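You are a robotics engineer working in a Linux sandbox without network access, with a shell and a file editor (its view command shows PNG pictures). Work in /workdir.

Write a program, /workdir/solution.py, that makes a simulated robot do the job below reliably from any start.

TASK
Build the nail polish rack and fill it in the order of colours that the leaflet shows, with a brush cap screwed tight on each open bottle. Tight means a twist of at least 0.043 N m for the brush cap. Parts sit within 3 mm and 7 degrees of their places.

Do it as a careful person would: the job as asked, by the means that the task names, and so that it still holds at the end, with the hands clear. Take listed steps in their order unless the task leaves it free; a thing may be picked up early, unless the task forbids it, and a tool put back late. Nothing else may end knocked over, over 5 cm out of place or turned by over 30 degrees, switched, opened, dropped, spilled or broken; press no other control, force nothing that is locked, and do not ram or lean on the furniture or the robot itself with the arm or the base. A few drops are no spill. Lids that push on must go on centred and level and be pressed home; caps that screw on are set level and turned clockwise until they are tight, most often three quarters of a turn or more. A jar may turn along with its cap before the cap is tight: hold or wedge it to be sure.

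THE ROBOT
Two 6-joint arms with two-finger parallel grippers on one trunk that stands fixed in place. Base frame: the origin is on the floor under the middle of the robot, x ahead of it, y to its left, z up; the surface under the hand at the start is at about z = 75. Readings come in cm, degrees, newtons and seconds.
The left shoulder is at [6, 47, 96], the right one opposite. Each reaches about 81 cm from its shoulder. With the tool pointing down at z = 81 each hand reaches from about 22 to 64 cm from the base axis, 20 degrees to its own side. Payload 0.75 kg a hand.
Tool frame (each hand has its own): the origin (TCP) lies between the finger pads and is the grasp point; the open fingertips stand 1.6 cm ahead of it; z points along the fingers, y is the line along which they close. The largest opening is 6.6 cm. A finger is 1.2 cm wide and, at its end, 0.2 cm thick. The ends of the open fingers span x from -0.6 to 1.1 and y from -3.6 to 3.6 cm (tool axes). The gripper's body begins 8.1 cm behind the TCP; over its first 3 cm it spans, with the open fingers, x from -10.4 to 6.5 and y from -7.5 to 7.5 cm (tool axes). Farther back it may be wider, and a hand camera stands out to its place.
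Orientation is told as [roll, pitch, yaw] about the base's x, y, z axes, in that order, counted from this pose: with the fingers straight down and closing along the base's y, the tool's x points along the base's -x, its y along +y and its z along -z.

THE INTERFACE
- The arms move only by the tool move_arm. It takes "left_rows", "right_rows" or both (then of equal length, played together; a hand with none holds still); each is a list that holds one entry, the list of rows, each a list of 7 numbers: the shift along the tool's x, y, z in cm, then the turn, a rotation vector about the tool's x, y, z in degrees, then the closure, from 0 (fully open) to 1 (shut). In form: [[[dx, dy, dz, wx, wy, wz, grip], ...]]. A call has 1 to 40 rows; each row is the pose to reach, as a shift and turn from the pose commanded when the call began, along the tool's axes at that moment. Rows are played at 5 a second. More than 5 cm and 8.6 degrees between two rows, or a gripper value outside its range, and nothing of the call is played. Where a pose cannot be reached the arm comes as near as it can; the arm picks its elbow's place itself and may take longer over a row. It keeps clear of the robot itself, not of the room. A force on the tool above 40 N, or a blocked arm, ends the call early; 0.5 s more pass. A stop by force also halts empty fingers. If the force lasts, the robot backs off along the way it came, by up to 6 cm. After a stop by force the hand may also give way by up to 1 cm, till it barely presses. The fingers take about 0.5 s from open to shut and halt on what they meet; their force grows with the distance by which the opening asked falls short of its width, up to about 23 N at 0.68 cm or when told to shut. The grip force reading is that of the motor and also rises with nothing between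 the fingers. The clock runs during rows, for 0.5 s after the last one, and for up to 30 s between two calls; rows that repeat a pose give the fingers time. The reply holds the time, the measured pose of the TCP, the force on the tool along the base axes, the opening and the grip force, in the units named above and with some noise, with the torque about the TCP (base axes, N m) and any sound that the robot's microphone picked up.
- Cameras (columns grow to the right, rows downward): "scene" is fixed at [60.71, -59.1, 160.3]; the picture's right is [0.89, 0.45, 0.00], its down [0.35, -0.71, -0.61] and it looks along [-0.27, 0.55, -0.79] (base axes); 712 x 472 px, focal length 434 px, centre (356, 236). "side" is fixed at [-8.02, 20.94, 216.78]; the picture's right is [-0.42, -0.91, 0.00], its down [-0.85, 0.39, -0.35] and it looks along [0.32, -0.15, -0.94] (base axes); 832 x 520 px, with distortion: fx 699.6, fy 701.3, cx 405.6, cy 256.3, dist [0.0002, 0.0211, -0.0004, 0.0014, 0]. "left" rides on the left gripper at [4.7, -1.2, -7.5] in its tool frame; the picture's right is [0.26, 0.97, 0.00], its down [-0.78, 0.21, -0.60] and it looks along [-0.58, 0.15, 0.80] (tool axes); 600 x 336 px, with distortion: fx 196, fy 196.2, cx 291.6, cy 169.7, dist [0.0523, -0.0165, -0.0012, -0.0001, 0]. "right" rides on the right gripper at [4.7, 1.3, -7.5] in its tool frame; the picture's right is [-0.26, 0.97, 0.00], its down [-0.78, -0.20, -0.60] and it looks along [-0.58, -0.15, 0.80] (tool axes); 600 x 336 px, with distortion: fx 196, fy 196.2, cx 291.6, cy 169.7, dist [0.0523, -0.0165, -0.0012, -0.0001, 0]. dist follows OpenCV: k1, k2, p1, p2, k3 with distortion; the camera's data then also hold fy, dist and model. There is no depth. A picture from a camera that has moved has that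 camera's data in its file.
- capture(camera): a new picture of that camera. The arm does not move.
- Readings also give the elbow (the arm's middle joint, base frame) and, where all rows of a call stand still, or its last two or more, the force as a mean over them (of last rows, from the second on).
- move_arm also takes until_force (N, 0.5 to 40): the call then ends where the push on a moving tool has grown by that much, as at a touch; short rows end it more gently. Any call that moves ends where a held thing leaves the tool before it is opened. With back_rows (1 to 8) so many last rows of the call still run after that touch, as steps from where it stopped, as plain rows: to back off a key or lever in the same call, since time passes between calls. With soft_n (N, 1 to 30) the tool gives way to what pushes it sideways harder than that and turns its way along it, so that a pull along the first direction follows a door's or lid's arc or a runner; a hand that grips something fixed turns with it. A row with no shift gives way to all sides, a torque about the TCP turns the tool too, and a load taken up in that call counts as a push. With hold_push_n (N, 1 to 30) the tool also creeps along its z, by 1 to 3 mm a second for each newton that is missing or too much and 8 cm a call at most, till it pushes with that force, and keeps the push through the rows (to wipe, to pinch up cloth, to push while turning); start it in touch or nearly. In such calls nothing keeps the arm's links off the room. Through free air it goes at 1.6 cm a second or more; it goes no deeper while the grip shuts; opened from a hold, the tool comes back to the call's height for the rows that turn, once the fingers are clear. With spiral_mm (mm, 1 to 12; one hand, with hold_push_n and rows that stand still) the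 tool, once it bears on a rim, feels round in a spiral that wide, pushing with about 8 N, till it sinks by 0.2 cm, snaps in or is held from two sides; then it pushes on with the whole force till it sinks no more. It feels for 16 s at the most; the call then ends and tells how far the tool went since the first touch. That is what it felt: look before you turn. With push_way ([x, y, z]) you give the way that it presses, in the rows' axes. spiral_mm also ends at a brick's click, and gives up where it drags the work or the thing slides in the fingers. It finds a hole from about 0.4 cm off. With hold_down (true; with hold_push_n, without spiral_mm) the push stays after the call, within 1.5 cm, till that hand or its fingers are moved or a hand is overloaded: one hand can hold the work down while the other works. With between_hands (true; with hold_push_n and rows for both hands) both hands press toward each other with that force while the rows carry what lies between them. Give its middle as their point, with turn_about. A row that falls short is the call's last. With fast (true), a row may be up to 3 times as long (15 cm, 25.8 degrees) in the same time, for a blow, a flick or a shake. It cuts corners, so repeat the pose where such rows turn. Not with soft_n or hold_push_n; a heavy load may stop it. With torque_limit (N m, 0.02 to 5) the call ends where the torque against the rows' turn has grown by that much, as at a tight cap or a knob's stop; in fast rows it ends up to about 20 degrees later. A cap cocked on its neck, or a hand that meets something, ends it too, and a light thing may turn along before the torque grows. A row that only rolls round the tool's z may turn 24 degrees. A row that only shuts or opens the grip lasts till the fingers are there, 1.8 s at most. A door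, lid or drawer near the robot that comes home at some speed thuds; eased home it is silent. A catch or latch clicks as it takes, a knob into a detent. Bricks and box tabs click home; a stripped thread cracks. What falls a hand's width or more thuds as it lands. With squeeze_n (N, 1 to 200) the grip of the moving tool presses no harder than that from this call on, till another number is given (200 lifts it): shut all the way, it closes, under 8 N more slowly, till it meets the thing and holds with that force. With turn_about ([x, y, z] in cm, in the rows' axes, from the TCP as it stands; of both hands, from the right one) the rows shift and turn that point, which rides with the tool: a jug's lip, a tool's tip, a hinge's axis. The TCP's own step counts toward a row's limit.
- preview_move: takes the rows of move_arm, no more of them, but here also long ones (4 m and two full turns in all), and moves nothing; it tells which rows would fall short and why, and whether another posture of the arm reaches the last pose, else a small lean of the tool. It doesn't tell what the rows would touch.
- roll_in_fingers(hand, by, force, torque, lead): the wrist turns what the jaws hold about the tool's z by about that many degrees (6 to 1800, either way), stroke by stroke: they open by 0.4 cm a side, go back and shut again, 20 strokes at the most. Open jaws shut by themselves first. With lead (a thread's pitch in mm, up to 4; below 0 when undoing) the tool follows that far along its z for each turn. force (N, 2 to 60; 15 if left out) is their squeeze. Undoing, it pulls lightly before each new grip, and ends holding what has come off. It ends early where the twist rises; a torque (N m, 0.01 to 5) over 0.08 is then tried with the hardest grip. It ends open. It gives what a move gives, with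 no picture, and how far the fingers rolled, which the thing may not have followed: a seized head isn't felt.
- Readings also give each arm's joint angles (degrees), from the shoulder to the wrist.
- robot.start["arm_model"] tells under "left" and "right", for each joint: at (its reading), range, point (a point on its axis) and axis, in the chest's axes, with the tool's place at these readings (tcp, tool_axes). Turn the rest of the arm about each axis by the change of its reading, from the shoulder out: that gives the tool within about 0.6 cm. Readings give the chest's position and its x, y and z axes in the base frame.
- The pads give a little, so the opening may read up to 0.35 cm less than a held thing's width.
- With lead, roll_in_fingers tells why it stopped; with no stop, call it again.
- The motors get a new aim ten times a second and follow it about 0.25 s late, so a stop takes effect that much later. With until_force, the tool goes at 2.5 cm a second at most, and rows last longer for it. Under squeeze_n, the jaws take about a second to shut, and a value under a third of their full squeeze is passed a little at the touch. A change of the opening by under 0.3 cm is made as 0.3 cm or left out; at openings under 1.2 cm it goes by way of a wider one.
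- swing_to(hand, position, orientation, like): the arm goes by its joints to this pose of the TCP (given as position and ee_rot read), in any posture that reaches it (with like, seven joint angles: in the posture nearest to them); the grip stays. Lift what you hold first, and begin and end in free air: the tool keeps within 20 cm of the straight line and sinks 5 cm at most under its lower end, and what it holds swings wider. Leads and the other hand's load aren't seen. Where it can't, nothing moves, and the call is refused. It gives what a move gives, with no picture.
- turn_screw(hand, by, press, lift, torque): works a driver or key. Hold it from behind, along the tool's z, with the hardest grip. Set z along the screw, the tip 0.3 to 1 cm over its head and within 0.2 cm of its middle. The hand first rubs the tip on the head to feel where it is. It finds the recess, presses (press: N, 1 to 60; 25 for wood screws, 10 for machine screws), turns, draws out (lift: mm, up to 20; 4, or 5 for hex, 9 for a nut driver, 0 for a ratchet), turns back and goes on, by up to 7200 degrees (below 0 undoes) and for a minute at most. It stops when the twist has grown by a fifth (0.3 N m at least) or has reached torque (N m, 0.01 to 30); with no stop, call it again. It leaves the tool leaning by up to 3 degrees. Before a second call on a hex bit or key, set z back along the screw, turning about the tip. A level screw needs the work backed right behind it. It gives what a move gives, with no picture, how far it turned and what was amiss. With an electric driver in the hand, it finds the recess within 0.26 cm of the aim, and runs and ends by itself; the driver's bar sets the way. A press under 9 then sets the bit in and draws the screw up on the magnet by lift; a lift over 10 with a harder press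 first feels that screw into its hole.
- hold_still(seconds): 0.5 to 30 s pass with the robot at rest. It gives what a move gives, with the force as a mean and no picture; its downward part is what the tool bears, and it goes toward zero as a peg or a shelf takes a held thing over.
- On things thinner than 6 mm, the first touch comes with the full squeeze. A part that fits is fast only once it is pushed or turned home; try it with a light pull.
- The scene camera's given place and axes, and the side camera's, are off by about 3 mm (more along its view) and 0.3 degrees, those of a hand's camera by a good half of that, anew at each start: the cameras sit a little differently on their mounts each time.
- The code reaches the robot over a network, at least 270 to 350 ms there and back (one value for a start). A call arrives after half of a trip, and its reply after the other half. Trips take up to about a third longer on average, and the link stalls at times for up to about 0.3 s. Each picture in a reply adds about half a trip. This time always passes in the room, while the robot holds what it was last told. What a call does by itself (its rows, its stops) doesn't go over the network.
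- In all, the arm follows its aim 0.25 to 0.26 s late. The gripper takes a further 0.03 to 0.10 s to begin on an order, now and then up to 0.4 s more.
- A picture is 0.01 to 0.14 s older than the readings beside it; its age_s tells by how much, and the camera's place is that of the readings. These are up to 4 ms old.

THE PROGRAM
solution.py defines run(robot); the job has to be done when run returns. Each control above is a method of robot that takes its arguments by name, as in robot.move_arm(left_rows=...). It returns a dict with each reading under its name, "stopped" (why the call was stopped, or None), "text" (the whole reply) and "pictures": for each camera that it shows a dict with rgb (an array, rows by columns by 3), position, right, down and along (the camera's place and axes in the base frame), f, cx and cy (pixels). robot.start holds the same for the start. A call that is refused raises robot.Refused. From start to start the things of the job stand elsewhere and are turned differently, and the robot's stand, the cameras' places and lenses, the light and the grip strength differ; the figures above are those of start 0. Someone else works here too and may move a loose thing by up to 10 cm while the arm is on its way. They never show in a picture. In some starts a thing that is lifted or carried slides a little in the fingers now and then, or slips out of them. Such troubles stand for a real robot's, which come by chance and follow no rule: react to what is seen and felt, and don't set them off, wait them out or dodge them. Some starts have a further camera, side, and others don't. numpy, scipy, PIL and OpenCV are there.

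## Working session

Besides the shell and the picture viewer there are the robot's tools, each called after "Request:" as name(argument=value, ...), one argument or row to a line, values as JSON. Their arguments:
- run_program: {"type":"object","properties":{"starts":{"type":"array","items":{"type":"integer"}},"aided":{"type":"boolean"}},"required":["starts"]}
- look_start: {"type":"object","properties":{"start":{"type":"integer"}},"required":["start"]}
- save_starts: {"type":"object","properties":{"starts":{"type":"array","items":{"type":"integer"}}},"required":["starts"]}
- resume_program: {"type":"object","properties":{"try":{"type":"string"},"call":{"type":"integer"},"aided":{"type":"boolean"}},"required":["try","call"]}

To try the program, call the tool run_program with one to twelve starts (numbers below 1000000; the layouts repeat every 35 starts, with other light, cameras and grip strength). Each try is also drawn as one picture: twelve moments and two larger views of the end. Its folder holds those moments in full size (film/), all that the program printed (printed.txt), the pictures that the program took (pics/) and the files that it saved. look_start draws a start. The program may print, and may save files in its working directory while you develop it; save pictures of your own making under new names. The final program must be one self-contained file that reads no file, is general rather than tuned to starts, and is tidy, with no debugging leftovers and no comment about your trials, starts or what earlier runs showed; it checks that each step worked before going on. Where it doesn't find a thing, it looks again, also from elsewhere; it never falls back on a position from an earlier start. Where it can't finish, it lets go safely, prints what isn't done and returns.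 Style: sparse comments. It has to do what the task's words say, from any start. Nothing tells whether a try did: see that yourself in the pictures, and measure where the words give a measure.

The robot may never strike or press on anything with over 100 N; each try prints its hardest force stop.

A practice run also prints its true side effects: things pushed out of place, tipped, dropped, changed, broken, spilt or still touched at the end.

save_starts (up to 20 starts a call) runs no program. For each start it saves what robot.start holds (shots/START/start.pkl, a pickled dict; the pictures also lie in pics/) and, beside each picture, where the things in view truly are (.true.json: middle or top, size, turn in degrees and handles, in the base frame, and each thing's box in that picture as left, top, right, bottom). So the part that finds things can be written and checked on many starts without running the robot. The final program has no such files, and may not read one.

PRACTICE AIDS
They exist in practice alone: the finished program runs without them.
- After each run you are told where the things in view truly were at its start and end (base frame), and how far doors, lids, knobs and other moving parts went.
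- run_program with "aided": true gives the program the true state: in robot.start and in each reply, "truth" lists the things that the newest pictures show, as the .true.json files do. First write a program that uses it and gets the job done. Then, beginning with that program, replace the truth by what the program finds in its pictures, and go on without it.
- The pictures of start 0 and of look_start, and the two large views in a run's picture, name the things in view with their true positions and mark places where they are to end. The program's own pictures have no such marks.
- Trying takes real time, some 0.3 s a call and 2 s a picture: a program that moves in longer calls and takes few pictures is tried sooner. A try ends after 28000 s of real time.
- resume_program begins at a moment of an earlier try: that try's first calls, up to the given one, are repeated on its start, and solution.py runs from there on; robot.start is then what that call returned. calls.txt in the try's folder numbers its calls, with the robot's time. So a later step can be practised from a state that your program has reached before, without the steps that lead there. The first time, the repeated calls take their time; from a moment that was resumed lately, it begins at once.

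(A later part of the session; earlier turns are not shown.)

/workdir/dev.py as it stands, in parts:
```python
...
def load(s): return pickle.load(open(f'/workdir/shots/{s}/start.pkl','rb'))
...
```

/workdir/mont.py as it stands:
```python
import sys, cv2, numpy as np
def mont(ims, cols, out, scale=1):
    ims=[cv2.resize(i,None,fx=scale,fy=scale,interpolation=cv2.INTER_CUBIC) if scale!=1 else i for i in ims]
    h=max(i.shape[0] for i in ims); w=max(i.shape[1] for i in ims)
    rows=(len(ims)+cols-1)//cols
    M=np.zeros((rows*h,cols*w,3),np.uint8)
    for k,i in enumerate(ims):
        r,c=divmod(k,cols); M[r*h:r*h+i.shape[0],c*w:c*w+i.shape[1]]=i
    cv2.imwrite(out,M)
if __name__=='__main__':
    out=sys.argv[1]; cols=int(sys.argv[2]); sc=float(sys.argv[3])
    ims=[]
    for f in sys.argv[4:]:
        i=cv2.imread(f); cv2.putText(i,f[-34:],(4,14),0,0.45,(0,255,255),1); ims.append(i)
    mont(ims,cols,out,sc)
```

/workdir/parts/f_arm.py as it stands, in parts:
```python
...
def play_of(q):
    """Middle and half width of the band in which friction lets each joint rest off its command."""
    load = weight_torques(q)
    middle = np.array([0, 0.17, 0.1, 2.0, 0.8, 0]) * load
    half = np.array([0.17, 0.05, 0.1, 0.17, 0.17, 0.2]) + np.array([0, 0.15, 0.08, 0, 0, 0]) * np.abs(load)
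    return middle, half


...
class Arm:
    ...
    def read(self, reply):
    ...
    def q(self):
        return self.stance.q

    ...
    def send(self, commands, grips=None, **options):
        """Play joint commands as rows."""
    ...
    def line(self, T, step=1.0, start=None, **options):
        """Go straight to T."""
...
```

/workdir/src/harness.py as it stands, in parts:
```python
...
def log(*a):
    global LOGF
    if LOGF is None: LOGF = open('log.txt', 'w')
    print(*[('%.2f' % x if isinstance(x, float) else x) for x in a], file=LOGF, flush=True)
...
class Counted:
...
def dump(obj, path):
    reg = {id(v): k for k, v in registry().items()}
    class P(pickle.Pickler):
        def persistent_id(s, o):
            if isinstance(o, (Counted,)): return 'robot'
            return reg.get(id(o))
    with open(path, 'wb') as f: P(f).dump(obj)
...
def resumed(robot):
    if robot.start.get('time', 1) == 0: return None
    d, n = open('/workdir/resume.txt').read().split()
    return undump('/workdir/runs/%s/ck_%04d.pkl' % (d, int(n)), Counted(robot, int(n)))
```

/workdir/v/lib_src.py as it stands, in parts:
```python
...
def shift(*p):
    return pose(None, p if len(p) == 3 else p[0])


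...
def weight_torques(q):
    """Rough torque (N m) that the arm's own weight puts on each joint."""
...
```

```bash
cd /workdir && cat parts/h_find.py src/harness.py src/xc.py src/x1.py src/x2.py src/x3.py lib.py build.py dev.py; cat resume.txt; ls runs v
```

```text
# ---------------------------------------------------------------- finding flat things

class Plan:
    """A square map of one level plane."""

    def __init__(self, middle, reach, z, cell):
        self.middle, self.z, self.cell, self.half = np.array(middle[:2], float), z, cell, int(reach / cell)
        steps = np.arange(-self.half, self.half + 1) * cell
        y, x = np.meshgrid(steps, steps)
        self.points = np.dstack([x + middle[0], y + middle[1], np.full_like(x, z)])

    def shown(self, view, image):
        """The image laid on the map, and how good the view of each cell is."""
        seen = apply(inv(view.T), self.points)
        uv = view.pixels(seen)
        far = np.linalg.norm(seen, axis=2)
        usable = view.shows(uv) & (seen[..., 2] > 0.45 * far)
        return view.sample(image, uv), usable * ((view.T[2, 3] - self.z) / far) ** 6 * (view.focal[0] / far) ** 2

    def slopes(self, views, blur):
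        total, weight = np.zeros(self.points.shape[:2] + (2,)), 1e-6
        for view in views:
            light, good = self.shown(view, np.log(view.image.mean(2) + 15))
            good = cv2.erode(good, np.ones((5, 5)))
            slopes = np.dstack(np.gradient(cv2.GaussianBlur(light, (0, 0), blur / self.cell)))
            total += np.clip(slopes * blur / self.cell / 0.08, -1, 1) * good[..., None]
            weight = weight + good
        return (total / weight[..., None]).astype(np.float32)


def scan(plan, slopes, rectangles, yaws, count=4):
    """Best places (score, pose) for a pattern of rectangles: x and y limits, how the inside compares, weight."""
    size, c = 2 * plan.half + 1, plan.half
    pad = int(max(np.abs([x + y for x, y, *_ in rectangles]).max(), 1) / plan.cell) + 2
    best, best_yaw = np.full((size, size), -np.inf, np.float32), np.zeros((size, size))
    total = sum(2 * (np.ptp(x) + np.ptp(y)) * w for x, y, _, w in rectangles) / plan.cell
    for yaw in yaws:
        R = rz(yaw)[:2, :2]
        back = np.c_[R.T, c - R.T @ (c, c)]
        turned = np.pad(cv2.warpAffine(slopes, back, (size, size), flags=cv2.WARP_INVERSE_MAP | cv2.INTER_LINEAR) @ R.astype(np.float32),
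                        ((pad, pad), (pad, pad), (0, 0)))
        sums = {False: (turned[..., 0].cumsum(1), turned[..., 1].cumsum(0))}
        sums[True] = (np.abs(turned[..., 0]).cumsum(1), np.abs(turned[..., 1]).cumsum(0))
        score = 0
        for x, y, sense, weight in rectangles:
            (x0, x1), (y0, y1) = (np.round(np.array(k) / plan.cell).astype(int) + pad for k in (x, y))
            across, along = sums[sense == EITHER]

            def at(image, i, j):
                return image[i:i + size, j:j + size]
            low = at(across, x0, y1) - at(across, x0, y0) + at(along, x1, y0) - at(along, x0, y0)
            high = at(across, x1, y1) - at(across, x1, y0) + at(along, x1, y1) - at(along, x0, y1)
            score = score + weight * (low + high if sense == EITHER else sense * (low - high))
        score = cv2.warpAffine(np.float32(score / total), back, (size, size))
        best_yaw[score > best] = yaw
        best = np.maximum(best, score)
    found = []
    for _ in range(count):
        i, j = np.unravel_index(best.argmax(), best.shape)
        found.append((float(best[i, j]), pose(rz(best_yaw[i, j]), plan.points[i, j])))
        cv2.circle(best, (int(j), int(i)), int(2.5 / plan.cell), -np.inf, -1)
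    return found


BASE_PATTERN = [((s - 0.6, s + 0.6), SLOT_Y, DARKER, 1.0) for s in both(SLOT_X)] + [(both(10), both(8.8), EITHER, 0.3)]
TRAY_PATTERN = [(both(TRAY_HALF[0]), both(TRAY_HALF[1]), DARKER, 1.0)]
TIER_PATTERN = [((c - 1.4, c + 1.4), both(1.4), DARKER, 1.0) for c in (-POCKET_PITCH, 0, POCKET_PITCH)]
TIER_PATTERN += [((c - 0.4, c + 0.4), both(0.85), DARKER, 1.0) for c in both(SLOT_X)] + [(both(9.4), both(2.1), BRIGHTER, 0.5)]
import pickle, os, io, time, traceback
np.set_printoptions(precision=2, suppress=True, linewidth=200)
LOGF = None
def log(*a):
    global LOGF
    if LOGF is None: LOGF = open('log.txt', 'w')
    print(*[('%.2f' % x if isinstance(x, float) else x) for x in a], file=LOGF, flush=True)
def registry():
    r = {k: v for k, v in globals().items() if isinstance(v, (type, Shape)) and getattr(v, '__module__', __name__) == Shape.__module__}
    for k, d in globals().items():
        if isinstance(d, dict) and not k.startswith('_'):
            r.update({f'{k}[{j}]': v for j, v in d.items() if isinstance(v, Shape)})
    return r
class Counted:
    def __init__(s, robot, n=0): s.r = robot; s.n = n; s.start = robot.start; s.Refused = robot.Refused; s.truth = robot.start.get('truth'); s.time = 0; s.last = None
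    def __getattr__(s, k):
        f = getattr(s.r, k)
        def call(**a):
            s.n += 1; r = f(**a); s.last = r; s.time = r.get('time', s.time)
            if r.get('truth'): s.truth = r['truth']
            if r.get('stopped'): log('   #%d stopped:' % s.n, r['stopped'])
            for l in r['text'].split('\n'):
                if l and not l.startswith(('time','left_','right_','left joints','right joints','chest','truth')) and k!='capture': log('   #%d' % s.n, l[:400])
            return r
        return call
def dump(obj, path):
    reg = {id(v): k for k, v in registry().items()}
    class P(pickle.Pickler):
        def persistent_id(s, o):
            if isinstance(o, (Counted,)): return 'robot'
            return reg.get(id(o))
    with open(path, 'wb') as f: P(f).dump(obj)
def undump(path, robot):
    reg = dict(registry(), robot=robot)
    class U(pickle.Unpickler):
        def persistent_load(s, k): return reg[k]
    return U(open(path, 'rb')).load()
def checkpoint(W, name):
    dump(W, 'ck_%04d.pkl' % W.robot.n); log('== ck', W.robot.n, name, 't=%.0f' % W.robot.time, 'cpu=%.0f' % time.process_time())
def resumed(robot):
    if robot.start.get('time', 1) == 0: return None
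    d, n = open('/workdir/resume.txt').read().split()
    return undump('/workdir/runs/%s/ck_%04d.pkl' % (d, int(n)), Counted(robot, int(n)))
def tpose(t): return flat(*t['centre'],t['yaw'])
def get(W,n): return [t for t in W.robot.truth if t['name']==n]
def see(W,arms,things,tag=''):
    V=[a.look() for a in arms]; o=[]
    for t in things:
        m=W.track(t,V)
        if m: o.append('%s b%.1f n%d s%.2f x%.0f%s'%(t.kind,m.blur,m.total,m.support,m.surprise,'' if m.taken else ' NO'))
    log('#%d'%W.robot.n,tag,*o); return V
def setup(robot):
    W=World(Counted(robot)); B=get(W,'polish rack base')[0]
    base=W.base=W.add('base',BASE,flat(*B['centre'][:2],75.75,B['yaw']),(.3,.3,.02,.03,.03,1))
    for t in get(W,'pocket tier'): W.add('tier',TIER,tpose(t),(.2,.2,.2,3,3,1))
    for t in get(W,'stepped side'): W.add('side',SIDE,tpose(t),(.2,.2,.1,1,1,1))
    W.truth0=W.robot.truth
    for t in get(W,'polish bottle'): W.fixtures.append((shift(t['centre']),np.array([rod(1.9,(-3,3.6))])))
    W.fixtures.append((shift(base.at[0]+17,base.at[1],75),np.array([solid((0,20),both(24),(0,28))])))
    vs=[View(robot.start['pictures']['scene'])]
    for h,y in(('left',33),('right',-28)):
        p=Plan((44,base.at[1]+y),28,75.6,.5); W.add('tray',TRAY[h],scan(p,p.slopes(vs,.6),TRAY_PATTERN,range(-6,7,3),1)[0][1],(1,1,.02,.03,.03,2))
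    for a in W.arms.values(): a.sweep([W.raised(a,a.q,6),PARKED[a.name]])
    for h,a in W.arms.items():
        sy=1 if h=='left' else -1; home=lambda p,k:UP+k*unit((SHOULDER[h]-p)*(1,1,0)); tray=base.at+(0,sy*30,0); n=0
        for p,d,k,rolls in((base.at,32,.5,(0,70,140)),((base.at+tray)/2,30,0,(120,-130)),(base.at,24,.8,(-100,-30)),(tray,28,0,(-40,40,130))):
            for r in rolls:
                q=W.viewpoint(a,p,d,home(p,k),r)
                if q is None: continue
                W.go(a,q); v,=see(W,[a],[base]+W.all('tray')+W.all('tier')+W.all('side'),'cal'); n+=1
                if n<4: W.find_fingers(a,v)
        W.park(a)
    for t in W.things: log(t.kind,t.at,yaw_of(t.T))
    checkpoint(W,'calibrated'); return W
def state(a,T=None):
    r=a.robot.last; h=a.name
    return 'miss %s e %s F %s w %.2f g %.0f'%(None if T is None else np.r_[a.miss(T),turn_of(a.T[:3,:3]@T[:3,:3].T)],a.q-a.command,r.get(h+'_mean force',r[h+'_ft_force']),a.width,r[h+'_grasp_force'])
def tilted(tilt,towards,closing):
    """tool rotation: pointing down, leaning so that it points along +towards; y along closing"""
    z=-UP*np.cos(tilt*RAD)+np.asarray(towards,float)*np.sin(tilt*RAD); return frame(z,cross(closing,z))
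def tip_at(R,p): return pose(R,p)@shift(-PAD_X,0,-TIP)
def tru(W,name,near):
    L=get(W,name)
    if not L: return None
    t=min(L,key=lambda t:norm(np.array(t['centre'])-near)); return t['centre'],t['yaw'],t['tilt']
def pick(W,a,t,G,opening,lift=3,squeeze=200,spread=(.15,.05,.15,1.5,3,1.5)):
    W.go(a,shift(0,0,5)@t.T@G); a.open_to(opening); see(W,[a],[t],'pre')
    a.line(shift(0,0,1.5)@t.T@G); see(W,[a],[t],'near'); T=t.T@G
    a.line(T,.5); log('down',state(a,T)); a.trim(T,.12,tries=2); log('trim',state(a,T))
    L=inv(a.T)@t.T; a.open_to(0,squeeze_n=squeeze); log('shut',state(a,T)); L[1,3]=inv(G)[1,3]
    t.put(L,spread,a); a.held=t; T=shift(0,0,lift)@a.T; a.line(T,.5); log('lift',state(a,T)); see(W,[a],[t],'held'); log('in hand',untwist(t.local@G),t.spread_from(a,(0,0,0)))
def observer(W,b,p,ideal,dist=(20,25,30)):
    best=None
    for d in dist:
        for az in range(0,360,20):
            for el in(25,35,50):
                dv=heading(az)*np.cos(el*RAD)+UP*np.sin(el*RAD); c=angle(dv,ideal)+d*2
                if best and c>best[0]: continue
                for r in(0,180,90,-90):
                    q=W.viewpoint(b,p,d,dv,r,3)
                    if q is not None: best=(c,q); break
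    W.go(b,best[1])
def insert(W,a,t,goal,depth,point,name,push=1.0,watch=None,over=.5,width=None,ref=None):
    base=W.base; ref=ref or base; arms=[a]+([watch] if watch else []); marks=[base]+[x for x in W.things if x.holder is base]
    T=lambda h:shift(0,0,h)@ref.T@goal@inv(t.local)
    rel=lambda:untwist(shift(-np.array(point))@inv(ref.T@goal)@t.T@shift(point))
    W.go(a,T(depth+3)); see(W,arms,marks+[t]); a.line(T(depth+over+.3),.4); see(W,arms,marks+[t]); log('hover',rel(),'spread',t.spread_from(ref,point))
    for k in range(4):
        if norm(rel()[:2])<.05 and norm(rel()[3:])<.6: break
        a.trim(T(rel()[2]-.08),.04,tries=1); log('trim',rel())
    checkpoint(W,'hover '+name); T0=a.T; h0=rel()[2]; last=0
    for h in(depth-.4,0,-push):
        a.follow([a.solve(shift(0,0,-s)@T0) for s in np.linspace(last,h0-h,5)[1:]],free=False); last=h0-h; log('down',h,rel(),state(a))
    t.doubt((.1,.1,.2,2,3,1)); base.doubt((.2,.2,0,0,0,1)); see(W,arms,marks+[t]); log(rel(),'true',tru(W,name,t.at),tru(W,'polish rack base',base.at))
    a.line(shift(0,0,.05)@a.T); t.hand_over(base); a.held=None; a.open_to(width or a.width+1); a.line(shift(0,0,6)@a.T); t.doubt((.1,.1,.1,1,1,1)); base.doubt((.2,.2,0,0,0,1))
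    see(W,arms,[base]+marks[1:]+[t]); log('end',rel(),'true',tru(W,name,t.at),tru(W,'polish rack base',base.at)); checkpoint(W,'placed '+name)
def best(W,a,t,goal,Gs,w):
    S=W.obstacles(a,[t]); o=[]
    for G in Gs:
        qs=[a.solve(t.T@G),a.solve(goal@G)]; c=min(S.distance(apply(T@G,gripper_skin(w))).min() for T in(t.T,goal))
        o.append((min(joint_room(qs[0]),joint_room(qs[1]),15)/15+min(c,.3)*5-angle((goal@G)[:3,2],-UP)/200,c,G,qs))
    b=max(o,key=lambda x:x[0]); log('grasp',b[0],b[1],b[3],angle((t.T@b[2])[:3,2],-UP),angle((goal@b[2])[:3,2],-UP)); return b[2]
import pickle
np.set_printoptions(precision=2,suppress=True,linewidth=190)
def tpose(t): return flat(*t['centre'],t['yaw'])
def run(robot):
    W=World(robot); tr=robot.start['truth']; get=lambda n:[t for t in tr if t['name']==n]
    log=open('log.txt','w'); VS=[]
    B=get('polish rack base')[0]
    base=W.add('base',BASE,flat(*B['centre'][:2],75.75,B['yaw']),(.3,.3,.02,.03,.03,1))
    for t in get('pocket tier'): W.add('tier',TIER,tpose(t),(.2,.2,.2,3,3,1))
    for t in get('stepped side'): W.add('side',SIDE,tpose(t),(.2,.2,.1,1,1,1))
    for t in get('polish bottle'): W.fixtures.append((shift(t['centre']),np.array([rod(3,(-3,4))])))
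    W.fixtures.append((shift(base.at[0]+17,base.at[1],75),np.array([solid((0,20),both(24),(0,28))])))
    def see(arm,q,tag):
        if q is None: return
        try: W.go(arm,q)
        except Failed as e: print(tag,e); return
        v=arm.look(); o=[]
        if len([x for x in VS if x[1].arm is arm])<3: m=W.find_fingers(arm,v); o.append('fing %.2f'%m.support)
        for t in [base]+W.all('tier'):
            m=W.track(t,[v])
            if m: o.append('%s b%.1f n%d s%.2f x%.0f%s'%(t.kind,m.blur,m.total,m.support,m.surprise,'' if m.taken else ' NO'))
        print(tag,arm.name,arm.q.round(),(arm.q-q).round(1),*o,file=log,flush=True); v.cache={}; VS.append((tag,v,v.T,dict(arm.__dict__,robot=None,known=None,stance=None)['joints']))
    for a in W.arms.values(): a.sweep([W.raised(a,a.q,6),PARKED[a.name]])
    for h,a in W.arms.items():
        sy=1 if h=='left' else -1; home=lambda p,k:UP+k*unit((SHOULDER[h]-p)*(1,1,0))
        tray=base.at+(0,sy*30,0)
        for p,d,k,rolls in((base.at,32,.5,(0,70,140)),((base.at+tray)/2,30,0,(120,40,-50,-130)),(base.at,24,.8,(-100,-30)),(tray,28,0,(-40,40,130)),(tray+(12,0,0),26,0,(180,60,-60))):
            for r in rolls: see(a,W.viewpoint(a,p,d,home(p,k),r),'cal')
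        if h=='left':
            for t in W.all('side')[:1]:
                for d in((0,1,.7),(0,-1,.7),(.5,-1,.8),(.5,1,.8),(-.5,1,1),(0,.3,1)):
                    for r in(180,0,90,-90):
                        q=W.viewpoint(a,t.at,17,d,r,2)
                        if q is not None: see(a,q,'side'); break
            t=min(W.all('tier'),key=lambda t:abs(t.at[0]-45))
            for d in((0,0,1),(.6,0,1),(-.6,0,1),(0,.6,1),(0,-.6,1)):
                for r in(0,90,-90,180):
                    q=W.viewpoint(a,t.at,14,d,r,1.5)
                    if q is not None: see(a,q,'tier'); break
        else:
            for t in get('polish bottle')+get('brush cap'):
                p=np.array(t['centre'])
                for d in((0,0,1),(-.7,-.4,1)):
                    for r in(0,90,-90,180):
                        q=W.viewpoint(a,p,15.5,d,r,1)
                        if q is not None: see(a,q,'bottle'); break
        W.park(a)
    for t in W.things: print(t.kind,t.at,round(yaw_of(t.T),1),file=log)
    for a in W.arms.values(): print(a.known.x[a.part],a.known.x[a.eye_part],file=log); a.robot=None
    W.robot=None
    pickle.dump((W.known.x,W.known.P,{k:v for k,v in robot.start.items()},[(tag,v.arm.name,dict(rgb=v.rgb,f=v.focal[0],fy=v.focal[1],cx=v.centre[0]+.5,cy=v.centre[1]+.5,dist=v.lens,position=v.given[:3,3],right=v.given[:3,0],along=v.given[:3,2]),T,j) for tag,v,T,j in VS]),open('views.pkl','wb'))
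def run(robot):
    W=resumed(robot) or setup(robot); a=W.arms['left']; base=W.base
    def grasp(tilt=20,y=-2.5,depth=.75):
        R=ry(0)@frame(np.array([0,np.sin(tilt*RAD),-np.cos(tilt*RAD)]),-EY)
        return pose(R,(-9.265,y,BASE_TOP-depth))@shift(-PAD_X,0,-TIP)
    G=grasp(15)
    W.go(a,shift(0,0,4)@base.T@G); a.open_to(1.95); see(W,[a],[base]); 
    T=shift(0,0,1.2)@base.T@G; a.line(T); log('line',state(a,T)); see(W,[a],[base]); T=shift(0,0,1.2)@base.T@G
    for k in range(4): a.trim(T,.04,tries=1); log('trim',state(a,T))
    T=base.T@G; a.line(T,.4); log('down',state(a,T)); see(W,[a],[base])
    a.open_to(0); log('shut',state(a,T)); see(W,[a],[base]); checkpoint(W,'pinched')
    B=base.T
    for name,Bn in(('pull',shift(-9,0,0)@B),('turn',shift(-9,0,0)@B@pose(rz(25))),('back',shift(-9,-2,0)@B@pose(rz(0)))):
        G=inv(base.T)@a.T; T=Bn@G; T[2,3]=a.T[2,3]; a.line(T,.6); log(name,state(a,T)); base.put(a.T@inv(G),(1,1,.1,.5,.5,8)); see(W,[a],[base]+W.all('tray'))
        log('   want',Bn[:3,3],yaw_of(Bn),'est',base.at,yaw_of(base.T),'true',[(t['centre'],t['yaw'],t['tilt']) for t in get(W,'polish rack base')])
    a.open_to(1.95); a.line(shift(0,0,4)@a.T); W.park(a)
def run(robot):
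    W=resumed(robot); a=W.arms['left']; b=W.arms['right']; base=W.base
    insert(W,a,W.s,W.goal,1.2,(0,0,-4.4),'stepped side'); W.park(b)
    s=[t for t in W.all('side') if t is not W.s][0]; goal=shift(SLOT_X,1.2,BASE_TOP-SIDE_FOOT); s.doubt((.1,.1,.1,1,1,1))
    G=best(W,a,s,base.T@goal,[tip_at(tilted(k,EY,c*EX),(0,0.3,-1.8)) for k in range(-45,50,5) for c in(1,-1)],2)
    pick(W,a,s,G,2.4); insert(W,a,s,goal,1.2,(0,0,-4.4),'stepped side')
    for row in(1,0,-1):
        t=min([t for t in W.all('tier') if t.holder is None],key=lambda t:t.at[0]); t.doubt((.1,.1,.1,1,1,1))
        goal=shift(0,1.2+row*ROW_PITCH,BASE_TOP-SIDE_FOOT+.15+SIDE_STEP+row*ROW_RISE+.8)
        if (t.T[:3,0]@base.T[:3,0])<0: goal=goal@pose(rz(180))
        G=best(W,a,t,base.T@goal,[tip_at(tilted(k,EX,c*EY),(0,0,-.3)) for k in range(-45,50,5) for c in(1,-1)],4.8)
        pick(W,a,t,G,5.6); insert(W,a,t,goal,1.4,(0,0,-.8),'pocket tier',width=4.7)
    W.park(a); checkpoint(W,'rack')
import build,pickle,sys,glob,json,os,time
exec(compile(build.source(),'/workdir/v/lib_src.py','exec')); open('/workdir/v/lib_src.py','w').write(build.source())
from mont import mont
from dev import load,truth
np.set_printoptions(precision=2,suppress=True,linewidth=190)
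class Stub:
    def __init__(s,start): s.start=start
def dot(im,uv,col,k=1,r=.6):
    for u in uv:
        if np.abs(u).max()<3000: cv2.circle(im,(int(((u[0]+.5)*k-.5)*16),int(((u[1]+.5)*k-.5)*16)),int(r*16),col,-1,cv2.LINE_AA,4)
def big(v,k=1,g=.75):
    im=np.clip(255*(v.rgb[...,::-1]/255.)**g,0,255).astype(np.uint8)
    return cv2.resize(im,None,fx=k,fy=k,interpolation=cv2.INTER_CUBIC) if k!=1 else im
def views(path):
    x,P,st,L=pickle.load(open(path,'rb')); out=[]
    for tag,h,p,T,j in L:
        v=View(p); v.given=T; v.tag=tag; v.h=h; out.append(v)
    return st,out
def ortho(v,T,xr,yr,res,g=.7):
    """picture of the plane z=0 of frame T; x right, y up"""
    X,Y=np.meshgrid(np.arange(xr[0],xr[1],1/res),np.arange(yr[1],yr[0],-1/res)); uv=v.project(apply(T,np.dstack([X,Y,0*X]))).astype(np.float32)
    return cv2.remap(big(v,1,g),uv,None,cv2.INTER_CUBIC)
def grid(im,xr,yr,res,step=1):
    for x in np.arange(np.ceil(xr[0]),xr[1],step):
        cv2.putText(im,'%d'%x,(int((x-xr[0])*res)-4,im.shape[0]-3),0,.35,(0,255,255),1)
        for y in np.arange(np.ceil(yr[0]),yr[1],step): cv2.circle(im,(int(round((x-xr[0])*res)),int(round((yr[1]-y)*res))),1,(0,0,255),-1)
    for y in np.arange(np.ceil(yr[0]),yr[1],step): cv2.putText(im,'%d'%y,(1,int((yr[1]-y)*res)+4),0,.35,(0,255,255),1)
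    return im
import sys,glob
parts=sorted(glob.glob('/workdir/parts/[a-z]_*.py'))
def source(extra=(),upto='z'):
    return ''.join(open(p).read() for p in parts if p.split('/')[-1][0]<=upto)+''.join('\n\n'+open('/workdir/'+e).read() for e in extra)
if __name__=='__main__':
    open('/workdir/solution.py','w').write(source(sys.argv[1:]))
import pickle, json, glob, numpy as np, cv2
def load(s): return pickle.load(open(f'/workdir/shots/{s}/start.pkl','rb'))
def truth(s):
    T={}
    for f in glob.glob(f'/workdir/shots/{s}/pics/*.true.json'):
        for t in json.load(open(f))['things']:
            T[(t['name'],tuple(t['centre']))]=t
    return list(T.values())
def proj(p,P):
    P=np.asarray(P,float); d=P-np.asarray(p['position'])
    z=d@np.asarray(p['along']); x=d@np.asarray(p['right'])/z; y=d@np.asarray(p['down'])/z
    if 'dist' in p:
        k1,k2,p1,p2,k3=p['dist']; r2=x*x+y*y; g=1+k1*r2+k2*r2*r2+k3*r2**3
        x,y=x*g+2*p1*x*y+p2*(r2+2*x*x), y*g+p1*(r2+2*y*y)+2*p2*x*y
    return np.stack([p['cx']+p['f']*x,p['cy']+p.get('fy',p['f'])*y],-1)
def rect(p,z,x0,x1,y0,y1,res):
    xs=np.arange(x1,x0,-1/res); ys=np.arange(y1,y0,-1/res)
    X,Y=np.meshgrid(xs,ys,indexing='ij')
    uv=proj(p,np.stack([X,Y,np.full_like(X,z)],-1)).astype(np.float32)
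    return cv2.remap(np.ascontiguousarray(p['rgb'][...,::-1]),uv[...,0],uv[...,1],cv2.INTER_CUBIC)
009_start0 77
runs:
003_start0
004_start0
004_start22
004_start5
005_start0
005_start26
005_start3
006_start0
007_start0
007_start23
008_start0
009_start0
010_start0

v:
a.png
b.png
c.png
lib_src.py
```

View /workdir/start0/pics/000_scene.png

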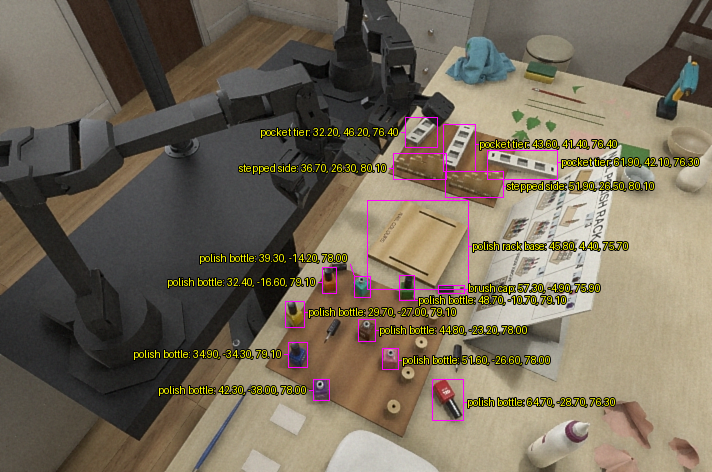

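```bash
cd /workdir && cat > src/x4.py <<'EOF'
def run(robot):
    W=resumed(robot); a=W.arms['left']; D=[]
    a.line(shift(0,0,6)@a.T)
    def rec(tag,r): D.append((tag,r['time'],a.command.copy(),a.q.copy(),a.joints.copy(),np.array(r['left_position']),np.array(r['left_ee_rot'])))
    log(W.robot.last['left_position'],W.robot.last['left_ee_rot'],W.robot.last['left_joint angles'])
    step=np.array([.05,.15,.08,.08,.08,.08])
    for s,n in((1,14),(-1,26),(1,26),(-1,14)):
        for k in range(n): rec('stair',a.send([a.command+s*step]))
        for k in range(3): rec('hold',a.read(W.robot.hold_still(seconds=3)))
    for s in(1,-1,1,-1):
        rec('jump',a.send([a.command+s*step*30*f for f in(.5,1)]))
        for k in range(3): rec('hold',a.read(W.robot.hold_still(seconds=.5)))
        for k in range(6): rec('tiny',a.send([a.command+s*np.ones(6)*.03]))
    for s in(1,-1,1,-1):
        rec('slow',a.send([a.command+s*step*30*f for f in np.linspace(0,1,13)[1:]]))
        for k in range(2): rec('hold',a.read(W.robot.hold_still(seconds=.5)))
        for k in range(4): rec('tiny',a.send([a.command+s*np.ones(6)*.1]))
    pickle.dump(D,open('D.pkl','wb'))
EOF
python3 build.py src/harness.py src/xc.py src/x4.py; python3 -c "import matplotlib; print(matplotlib.__version__)"; grep -n "down\|hover\|trim" runs/010_start0/log.txt | head -24 | cut -c1-260
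```

```text
3:hover [ 0.08  0.01  2.41  0.33 -0.16 -0.12] spread [0.01 0.02 0.03 0.14 0.11 0.11]
4:trim [ 0.03 -0.07  2.29 -0.42 -0.26 -0.26]
5:trim [0.04 0.13 2.33 0.33 0.09 0.12]
6:trim [ 0.07  0.03  2.3   0.13 -0.02  0.09]
7:trim [ 0.07 -0.03  2.27  0.01 -0.04 -0.11]
8:== ck 85 hover stepped side t=173 cpu=0
9:down 0.80 [ 0.3   0.07  1.15  0.15 -0.42 -0.61] miss None e [-0.14 -0.14 -0.2  -0.64  0.23  0.89] F [-0.4, -0.1, 10.3] w 0.51 g 23
10:down 0 [ 0.5   0.23  1.1   0.82 -0.85 -0.65] miss None e [-0.29 -1.09 -0.19 -0.22  0.52  0.58] F [-3.9, 1.2, 21.4] w 0.51 g 23
11:down -1.00 [ 0.58  0.35  0.53  1.08 -1.22 -0.55] miss None e [-0.2  -1.68 -0.09 -0.18  0.57  0.53] F [-6.7, 8.8, 22.8] w 0.51 g 23
20:down miss [ 0.02  0.17  0.01 -0.09 -0.18  0.13] e [ 0.34  0.21 -0.01 -0.37  0.35  0.18] F [1.2, -1.3, 5.5] w 2.41 g 0
21:trim miss [ 0.   -0.06 -0.09  0.19 -0.18  0.07] e [ 0.21  2.44  0.5  -0.06  0.09 -0.44] F [-3.0, 1.9, -5.7] w 2.41 g 0
28:hover [-0.01 -0.05  1.98 -0.12 -0.21  0.11] spread [0.02 0.08 0.09 0.96 0.19 0.2 ]
29:trim [ 0.01 -0.02  1.87  0.11 -0.06 -0.02]
30:== ck 110 hover stepped side t=218 cpu=1
31:down 0.80 [ 0.21  0.1   1.29  0.64 -0.12 -0.26] miss None e [ 0.02  0.16 -0.57 -0.3   0.69  0.34] F [0.5, -1.2, 7.2] w 0.51 g 23
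32:down 0 [ 0.42  0.19  1.22  0.76 -0.57 -0.47] miss None e [-0.25 -0.48 -0.75 -0.45  0.89  0.76] F [-2.5, -1.7, 16.5] w 0.51 g 23
33:down -1.00 [ 0.73  0.34  1.18  1.23 -1.35 -0.65] miss None e [-0.26 -1.44 -0.65 -0.28  0.82  0.84] F [-4.1, 0.8, 20.3] w 0.51 g 23
42:down miss [0.03 0.04 0.02 0.29 0.03 0.02] e [ 0.    0.1  -0.13 -0.16  0.18  0.18] F [3.1, 1.5, 5.9] w 5.64 g 0
43:trim miss [0.03 0.04 0.02 0.29 0.03 0.02] e [ 0.    0.1  -0.13 -0.16  0.18  0.18] F [3.1, 1.5, 5.9] w 5.64 g 0
50:hover [-0.   -0.    2.02  0.11  0.04 -0.23] spread [0.05 0.04 0.04 0.35 0.17 0.16]
51:== ck 131 hover pocket tier t=254 cpu=1
52:down 1.00 [ 0.06  0.01  1.37  0.03  0.01 -0.37] miss None e [ 0.16  0.21 -0.61  0.08  0.89 -0.01] F [1.0, -3.0, 6.0] w 4.11 g 22
53:down 0 [ 0.06 -0.02  0.43  0.14 -0.09 -0.47] miss None e [ 0.12 -0.01 -0.3   0.18  0.67 -0.13] F [2.4, -2.7, 6.7] w 4.11 g 23
54:down -1.00 [ 0.03 -0.07 -0.95 -0.07  0.09 -0.57] miss None e [ 0.15  0.35 -0.22  0.1   0.5  -0.05] F [1.9, -2.3, 4.0] w 4.11 g 23Traceback (most recent call last):
  File "<string>", line 1, in <module>
    import matplotlib; print(matplotlib.__version__)
    ^^^^^^^^^^^^^^^^^
ModuleNotFoundError: No module named 'matplotlib'
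```

Request:
resume_program(
  try="009_start0",
  call=77,
)

```text
start 0: the program ran to its end; ended at 389 s after 161 calls; force stops 0; side effects: rack cheek is still touched; picture: runs/011_start0/film.png
truly, at the start (base frame, cm): polish rack base middle [45.8, 4.4, 75.7], turned -94.0 degrees; stepped side middle [36.7, 26.3, 80.1], turned -89.0 degrees; stepped side middle [51.9, 26.5, 80.1], turned -89.0 degrees; pocket tier middle [32.2, 46.2, 76.4], turned -100.0 degrees; pocket tier middle [43.6, 41.4, 76.4], turned -89.0 degrees; pocket tier middle [61.9, 42.1, 76.3], turned 9.0 degrees; polish bottle middle [64.7, -28.7, 76.3], turned -128.0 degrees; polish bottle middle [32.4, -16.6, 79.1], turned -138.0 degrees; polish bottle middle [29.7, -27.0, 79.1], turned -17.0 degrees; polish bottle middle [48.7, -10.7, 79.1], turned 122.0 degrees; polish bottle middle [39.3, -14.2, 78.0], turned 162.0 degrees; polish bottle middle [34.9, -34.3, 79.1], turned 93.0 degrees; polish bottle middle [42.3, -38.0, 78.0], turned 32.0 degrees; polish bottle middle [51.6, -26.6, 78.0], turned -70.0 degrees; polish bottle middle [44.8, -23.2, 78.0], turned -4.0 degrees; brush cap middle [57.3, -4.9, 75.9], turned 126.0 degrees
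truly, at the end (base frame, cm): polish rack base middle [34.5, 3.8, 75.7], turned -89.0 degrees; stepped side middle [35.7, 12.2, 87.3], turned -89.0 degrees; stepped side middle [51.8, 26.5, 80.1], turned -89.0 degrees; pocket tier middle [32.2, 46.2, 76.4], turned -100.0 degrees; pocket tier middle [43.5, 41.4, 76.4], turned -89.0 degrees; pocket tier middle [61.9, 42.1, 76.3], turned 9.0 degrees; polish bottle middle [64.7, -28.7, 76.3], turned -128.0 degrees; polish bottle middle [32.4, -16.6, 79.1], turned -138.0 degrees; polish bottle middle [29.7, -27.0, 79.1], turned -17.0 degrees; polish bottle middle [48.7, -10.7, 79.1], turned 122.0 degrees; polish bottle middle [39.3, -14.2, 78.0], turned 162.0 degrees; polish bottle middle [34.9, -34.3, 79.1], turned 93.0 degrees; polish bottle middle [42.3, -38.0, 78.0], turned 32.0 degrees; polish bottle middle [51.6, -26.6, 78.0], turned -70.0 degrees; polish bottle middle [44.8, -23.2, 78.0], turned -4.0 degrees; brush cap middle [57.3, -4.9, 75.9], turned 126.0 degrees
```

```bash
cd /workdir && head -3 runs/011_start0/log.txt; cat > plot.py <<'EOF'
import cv2,numpy as np
def panel(series,w=1200,h=150,title='',marks=()):
    im=np.full((h,w,3),255,np.uint8); lo=min(np.nanmin(y) for x,y in series); hi=max(np.nanmax(y) for x,y in series)+1e-9
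    x0=min(np.min(x) for x,y in series); x1=max(np.max(x) for x,y in series)
    X=lambda x:int(50+(x-x0)/(x1-x0)*(w-60)); Y=lambda y:int(h-8-(y-lo)/(hi-lo)*(h-20))
    st=10**np.floor(np.log10((hi-lo)/2)); st*=[k for k in(1,2,5,10) if (hi-lo)/st/k<8][0]
    for g in np.arange(np.ceil(lo/st)*st,hi,st): cv2.line(im,(45,Y(g)),(w,Y(g)),(225,225,225)); cv2.putText(im,'%.2f'%g,(0,Y(g)+4),0,.35,(0,0,0))
    for m in marks: cv2.line(im,(X(m),0),(X(m),h),(200,230,255))
    for (x,y),c in zip(series,[(200,0,0),(0,0,220),(0,150,0),(0,0,0),(200,0,200),(0,160,200)]):
        for k in range(len(x)):
            if np.isnan(y[k]): continue
            cv2.circle(im,(X(x[k]),Y(y[k])),2,c,-1)
            if k and not np.isnan(y[k-1]): cv2.line(im,(X(x[k-1]),Y(y[k-1])),(X(x[k]),Y(y[k])),c)
    cv2.putText(im,title,(60,12),0,.45,(0,0,0)); return im
EOF
python3 -c "
from lib import *
from plot import panel
D=pickle.load(open('runs/011_start0/D.pkl','rb')); C=np.array([d[2] for d in D]); Q=np.array([d[3] for d in D]); n=np.arange(len(D))
print(Q[0],weight_torques(Q[0]),play_of(Q[0]))
cv2.imwrite('v/a.png',np.vstack([panel([(n,(Q-C)[:,j])],title='e%d'%(j+1),marks=[k for k in n if D[k][0]=='hold']) for j in range(6)]))
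"
```

```text
[34.51, 11.07, 86.96] [3.3, 16.4, -176.2] [57.0, 21.2, 0.0, 100.5, -17.0, 48.5, -109.4]
[-57.01  21.11 100.44  16.89  48.67 110.02] [ 0.    6.89  3.35 -0.15  0.12  0.  ] (array([ 0.  ,  1.17,  0.33, -0.3 ,  0.09,  0.  ]), array([0.17, 1.08, 0.37, 0.17, 0.17, 0.2 ]))
```

View /workdir/v/a.png

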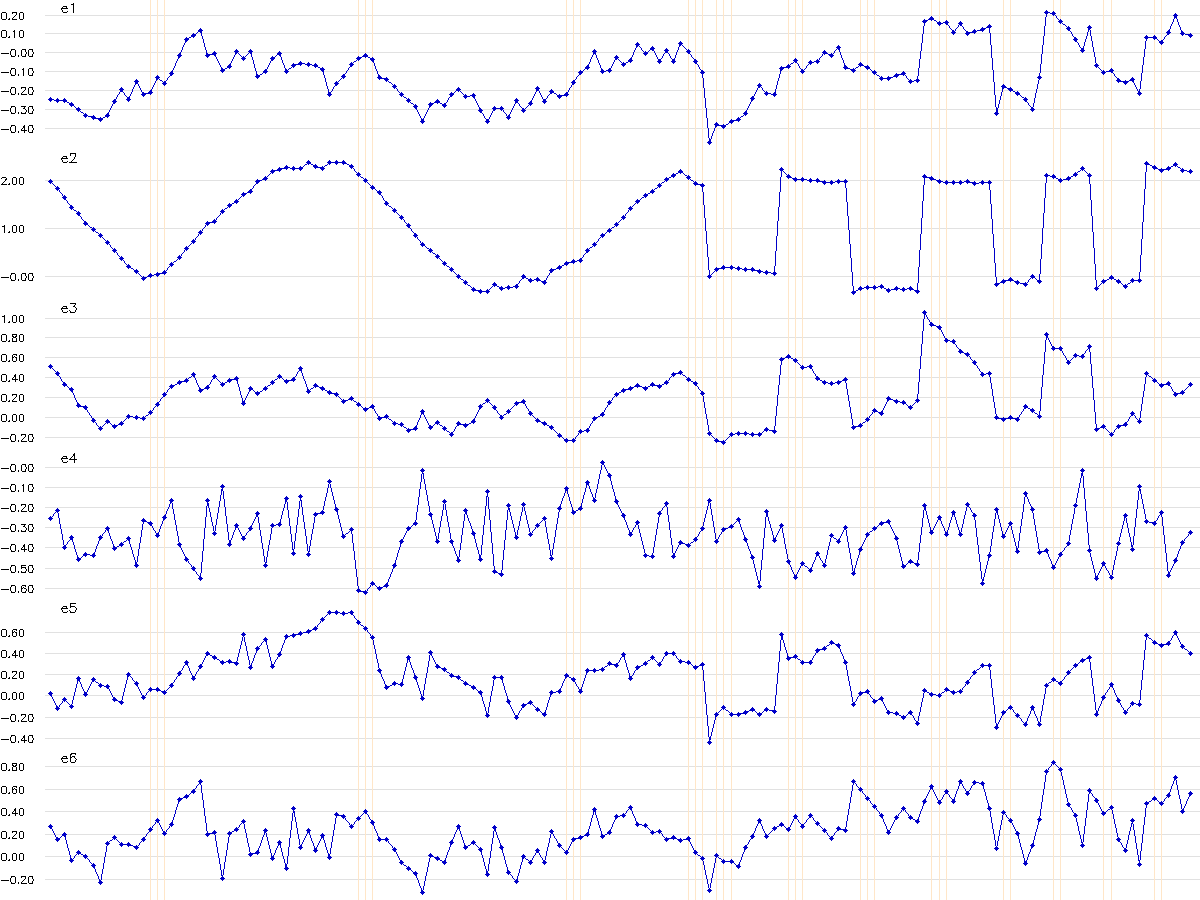

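```bash
cd /workdir && python3 -c "
from lib import *
from plot import panel
D=pickle.load(open('runs/011_start0/D.pkl','rb'))[:92]; C=np.array([d[2] for d in D]); Q=np.array([d[3] for d in D]); J=np.array([d[4] for d in D]); n=np.arange(len(D))
cv2.imwrite('v/a.png',np.vstack([panel([(n,Q[:,j]-Q[0,j]),(n,C[:,j]-C[0,j]),(n,J[:,j]-Q[0,j])],h=170,title='q%d'%(j+1),marks=[k for k in n if D[k][0]=='hold']) for j in range(6)]))
for d in D[10:24]: print(d[0],d[1],d[5],d[6],d[4])
"
```

```text
stair 177.8 [34.85 11.76 86.97] [   1.8   16.6 -177.3] [-56.5  21.  100.7  17.6  49.4 110.7]
stair 178.8 [34.78 11.95 86.91] [   1.3   16.5 -177.5] [-56.4  21.  100.8  17.7  49.7 110.8]
stair 179.9 [34.83 12.06 86.83] [   1.2   16.4 -177.4] [-56.4  21.  100.9  17.7  49.7 110.8]
stair 181.0 [34.87 12.1  86.81] [   1.    16.6 -177.8] [-56.3  21.1 100.9  17.9  49.7 111. ]
hold 184.8 [34.84 12.17 86.73] [   0.8   16.5 -177.9] [-56.3  21.1 101.   18.   49.8 111. ]
hold 188.7 [34.84 12.25 86.66] [   0.7   16.4 -177.9] [-56.3  21.2 101.1  17.9  49.8 111. ]
hold 192.6 [34.81 12.29 86.59] [   0.6   16.4 -177.9] [-56.3  21.2 101.1  17.9  49.7 111. ]
stair 193.6 [34.81 12.29 86.58] [   0.6   16.4 -177.9] [-56.3  21.2 101.1  17.9  49.7 111. ]
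stair 194.7 [34.78 12.27 86.58] [   0.7   16.2 -177.8] [-56.2  21.2 101.1  17.8  49.8 111.1]
stair 195.8 [34.78 12.25 86.58] [   0.8   16.1 -177.6] [-56.3  21.2 101.1  17.6  49.8 111. ]
stair 196.8 [34.77 12.14 86.59] [   1.1   16.1 -177.5] [-56.3  21.2 101.1  17.4  49.5 111. ]
stair 197.9 [34.8  12.01 86.67] [   1.3   16.1 -177.4] [-56.3  21.2 100.9  17.3  49.6 111. ]
stair 199.0 [34.77 11.94 86.68] [   1.3   16.3 -177.2] [-56.5  21.2 100.9  17.6  49.6 110.5]
stair 200.0 [34.7  11.86 86.74] [   1.6   16.2 -177. ] [-56.5  21.2 100.8  17.3  49.6 110.5]
```

View /workdir/v/a.png

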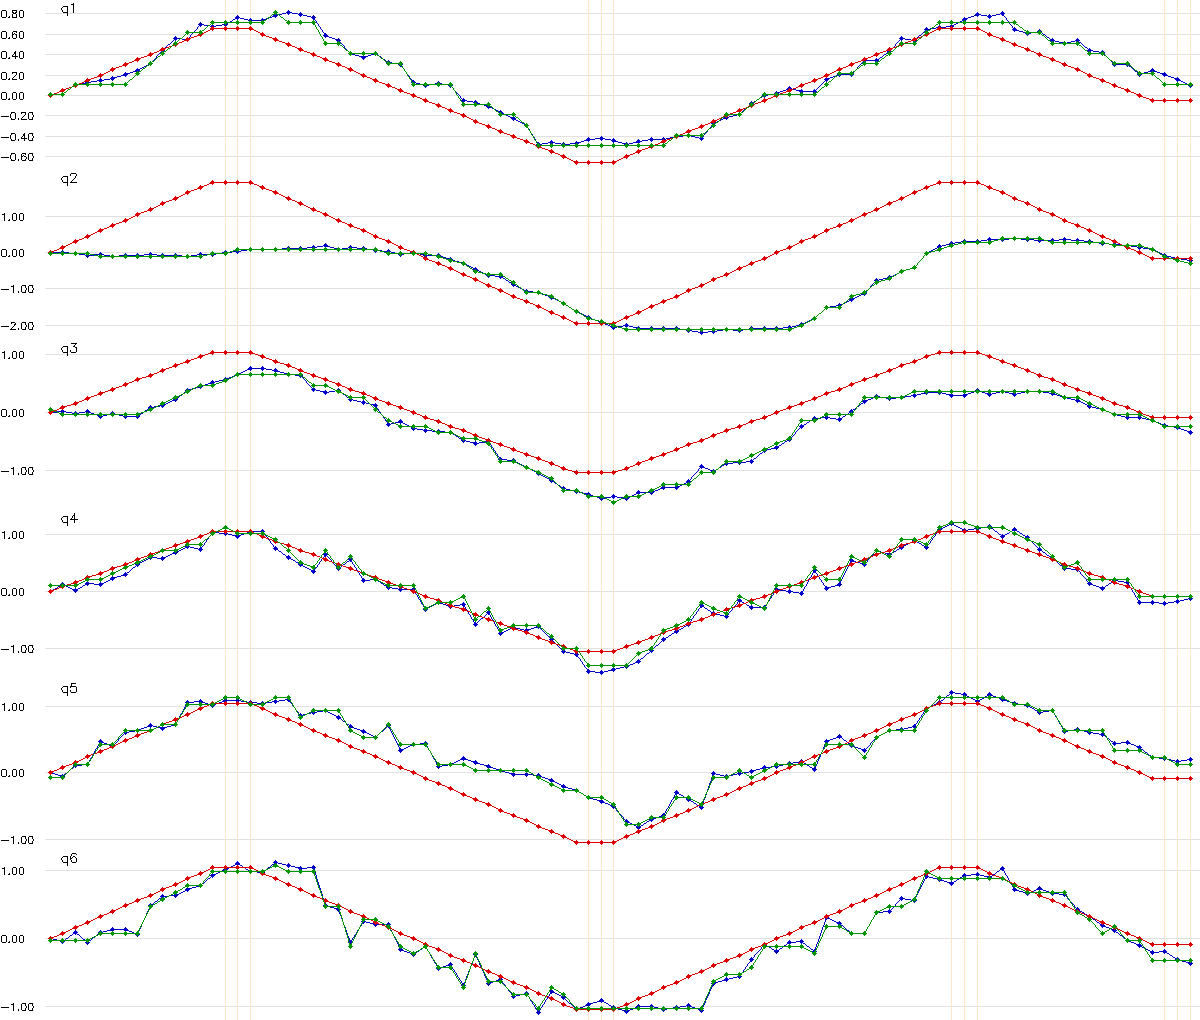

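```bash
cd /workdir && cat > src/x4.py <<'EOF'
def run(robot):
    W=resumed(robot); a=W.arms['left']; D=[]
    a.line(shift(0,0,6)@a.T)
    def rec(tag,r): D.append((tag,r['time'],a.command.copy(),a.q.copy(),a.joints.copy(),np.array(r['left_position']),np.array(r['left_ee_rot']),a.reading.copy()))
    a.send([a.command+np.array([.17,1.2,.35,0,0,0])*-a.sense])
    for k in range(20): rec('hold',a.read(W.robot.hold_still(seconds=.7)))
    for k in range(20): rec('zero',a.send([a.command]))
    for k in range(10): rec('hold',a.read(W.robot.hold_still(seconds=.7)))
    for k in range(20): rec('alt',a.send([a.command+np.array([0,0,0,0,0,.01])*(-1)**k]))
    for k in range(10): rec('hold',a.read(W.robot.hold_still(seconds=.7)))
    for k in range(20): rec('alt2',a.send([a.command+np.array([0,0,0,0,0,2])*(-1)**k]))
    for k in range(10): rec('hold',a.read(W.robot.hold_still(seconds=.7)))
    for k in range(20): rec('back',a.send([a.command+np.array([0,0,0,2,2,2])*f for f in(1,1,0,0)]))
    for k in range(10): rec('hold',a.read(W.robot.hold_still(seconds=.7)))
    for k in range(20): rec('back2',a.send([a.command+np.array([1,4,2,2,2,2])*f for f in(1,1,.7,.4,.1,0)]))
    pickle.dump(D,open('D.pkl','wb'))
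EOF
python3 build.py src/harness.py src/xc.py src/x4.py
```

```text
(no output)
```

Request:
resume_program(
  try="009_start0",
  call=77,
)

```text
start 0: the program crashed; ended at 359 s after 143 calls; force stops 0; side effects: rack cheek is still touched; picture: runs/012_start0/film.png
truly, at the start (base frame, cm): polish rack base middle [45.8, 4.4, 75.7], turned -94.0 degrees; stepped side middle [36.7, 26.3, 80.1], turned -89.0 degrees; stepped side middle [51.9, 26.5, 80.1], turned -89.0 degrees; pocket tier middle [32.2, 46.2, 76.4], turned -100.0 degrees; pocket tier middle [43.6, 41.4, 76.4], turned -89.0 degrees; pocket tier middle [61.9, 42.1, 76.3], turned 9.0 degrees; polish bottle middle [64.7, -28.7, 76.3], turned -128.0 degrees; polish bottle middle [32.4, -16.6, 79.1], turned -138.0 degrees; polish bottle middle [29.7, -27.0, 79.1], turned -17.0 degrees; polish bottle middle [48.7, -10.7, 79.1], turned 122.0 degrees; polish bottle middle [39.3, -14.2, 78.0], turned 162.0 degrees; polish bottle middle [34.9, -34.3, 79.1], turned 93.0 degrees; polish bottle middle [42.3, -38.0, 78.0], turned 32.0 degrees; polish bottle middle [51.6, -26.6, 78.0], turned -70.0 degrees; polish bottle middle [44.8, -23.2, 78.0], turned -4.0 degrees; brush cap middle [57.3, -4.9, 75.9], turned 126.0 degrees
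truly, at the end (base frame, cm): polish rack base middle [34.5, 3.8, 75.7], turned -89.0 degrees; stepped side middle [35.4, 11.9, 87.5], turned -90.0 degrees; stepped side middle [51.8, 26.5, 80.1], turned -89.0 degrees; pocket tier middle [32.2, 46.2, 76.4], turned -100.0 degrees; pocket tier middle [43.5, 41.4, 76.4], turned -89.0 degrees; pocket tier middle [61.9, 42.1, 76.3], turned 9.0 degrees; polish bottle middle [64.7, -28.7, 76.3], turned -128.0 degrees; polish bottle middle [32.4, -16.6, 79.1], turned -138.0 degrees; polish bottle middle [29.7, -27.0, 79.1], turned -17.0 degrees; polish bottle middle [48.7, -10.7, 79.1], turned 122.0 degrees; polish bottle middle [39.3, -14.2, 78.0], turned 162.0 degrees; polish bottle middle [34.9, -34.3, 79.1], turned 93.0 degrees; polish bottle middle [42.3, -38.0, 78.0], turned 32.0 degrees; polish bottle middle [51.6, -26.6, 78.0], turned -70.0 degrees; polish bottle middle [44.8, -23.2, 78.0], turned -4.0 degrees; brush cap middle [57.3, -4.9, 75.9], turned 126.0 degrees
Traceback (most recent call last):
  File "solution.py", line 1310, in run
    for k in range(20): rec('back2',a.send([a.command+np.array([1,4,2,2,2,2])*f for f in(1,1,.7,.4,.1,0)]))
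                                    ~~~~~~^^^^^^^^^^^^^^^^^^^^^^^^^^^^^^^^^^^^^^^^^^^^^^^^^^^^^^^^^^^^^^^^
  File "solution.py", line 886, in send
    reply = self.read(self.robot.move_arm(**{f'{self.name}_rows': [rows]}, **options))
                      ~~~~~~~~~~~~~~~~~~~^^^^^^^^^^^^^^^^^^^^^^^^^^^^^^^^^^^^^^^^^^^^
  File "solution.py", line 1188, in call
    s.n += 1; r = f(**a); s.last = r; s.time = r.get('time', s.time)
                  ~^^^^^
Refused: row 1 steps farther than a row can; nothing moved
```

```bash
cd /workdir && python3 -c "
from lib import *
from plot import panel
D=pickle.load(open('runs/012_start0/D.pkl','rb')); C=np.array([d[2] for d in D]); Q=np.array([d[3] for d in D]); J=np.array([d[4] for d in D]); P=np.array([d[5] for d in D]); n=np.arange(len(D))
mk=[k for k in n if D[k][0]=='hold']
cv2.imwrite('v/a.png',np.vstack([panel([(n,(Q-C)[:,j]),(n,(J-C)[:,j])],h=130,title='e%d'%(j+1),marks=mk) for j in range(6)]+[panel([(n,P[:,j]-P[0,j]) for j in range(3)],h=200,marks=mk)]))
"
```

```text
Traceback (most recent call last):
  File "<string>", line 4, in <module>
    D=pickle.load(open('runs/012_start0/D.pkl','rb')); C=np.array([d[2] for d in D]); Q=np.array([d[3] for d in D]); J=np.array([d[4] for d in D]); P=np.array([d[5] for d in D]); n=np.arange(len(D))
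                  ~~~~^^^^^^^^^^^^^^^^^^^^^^^^^^^^^^
FileNotFoundError: [Errno 2] No such file or directory: 'runs/012_start0/D.pkl'
```

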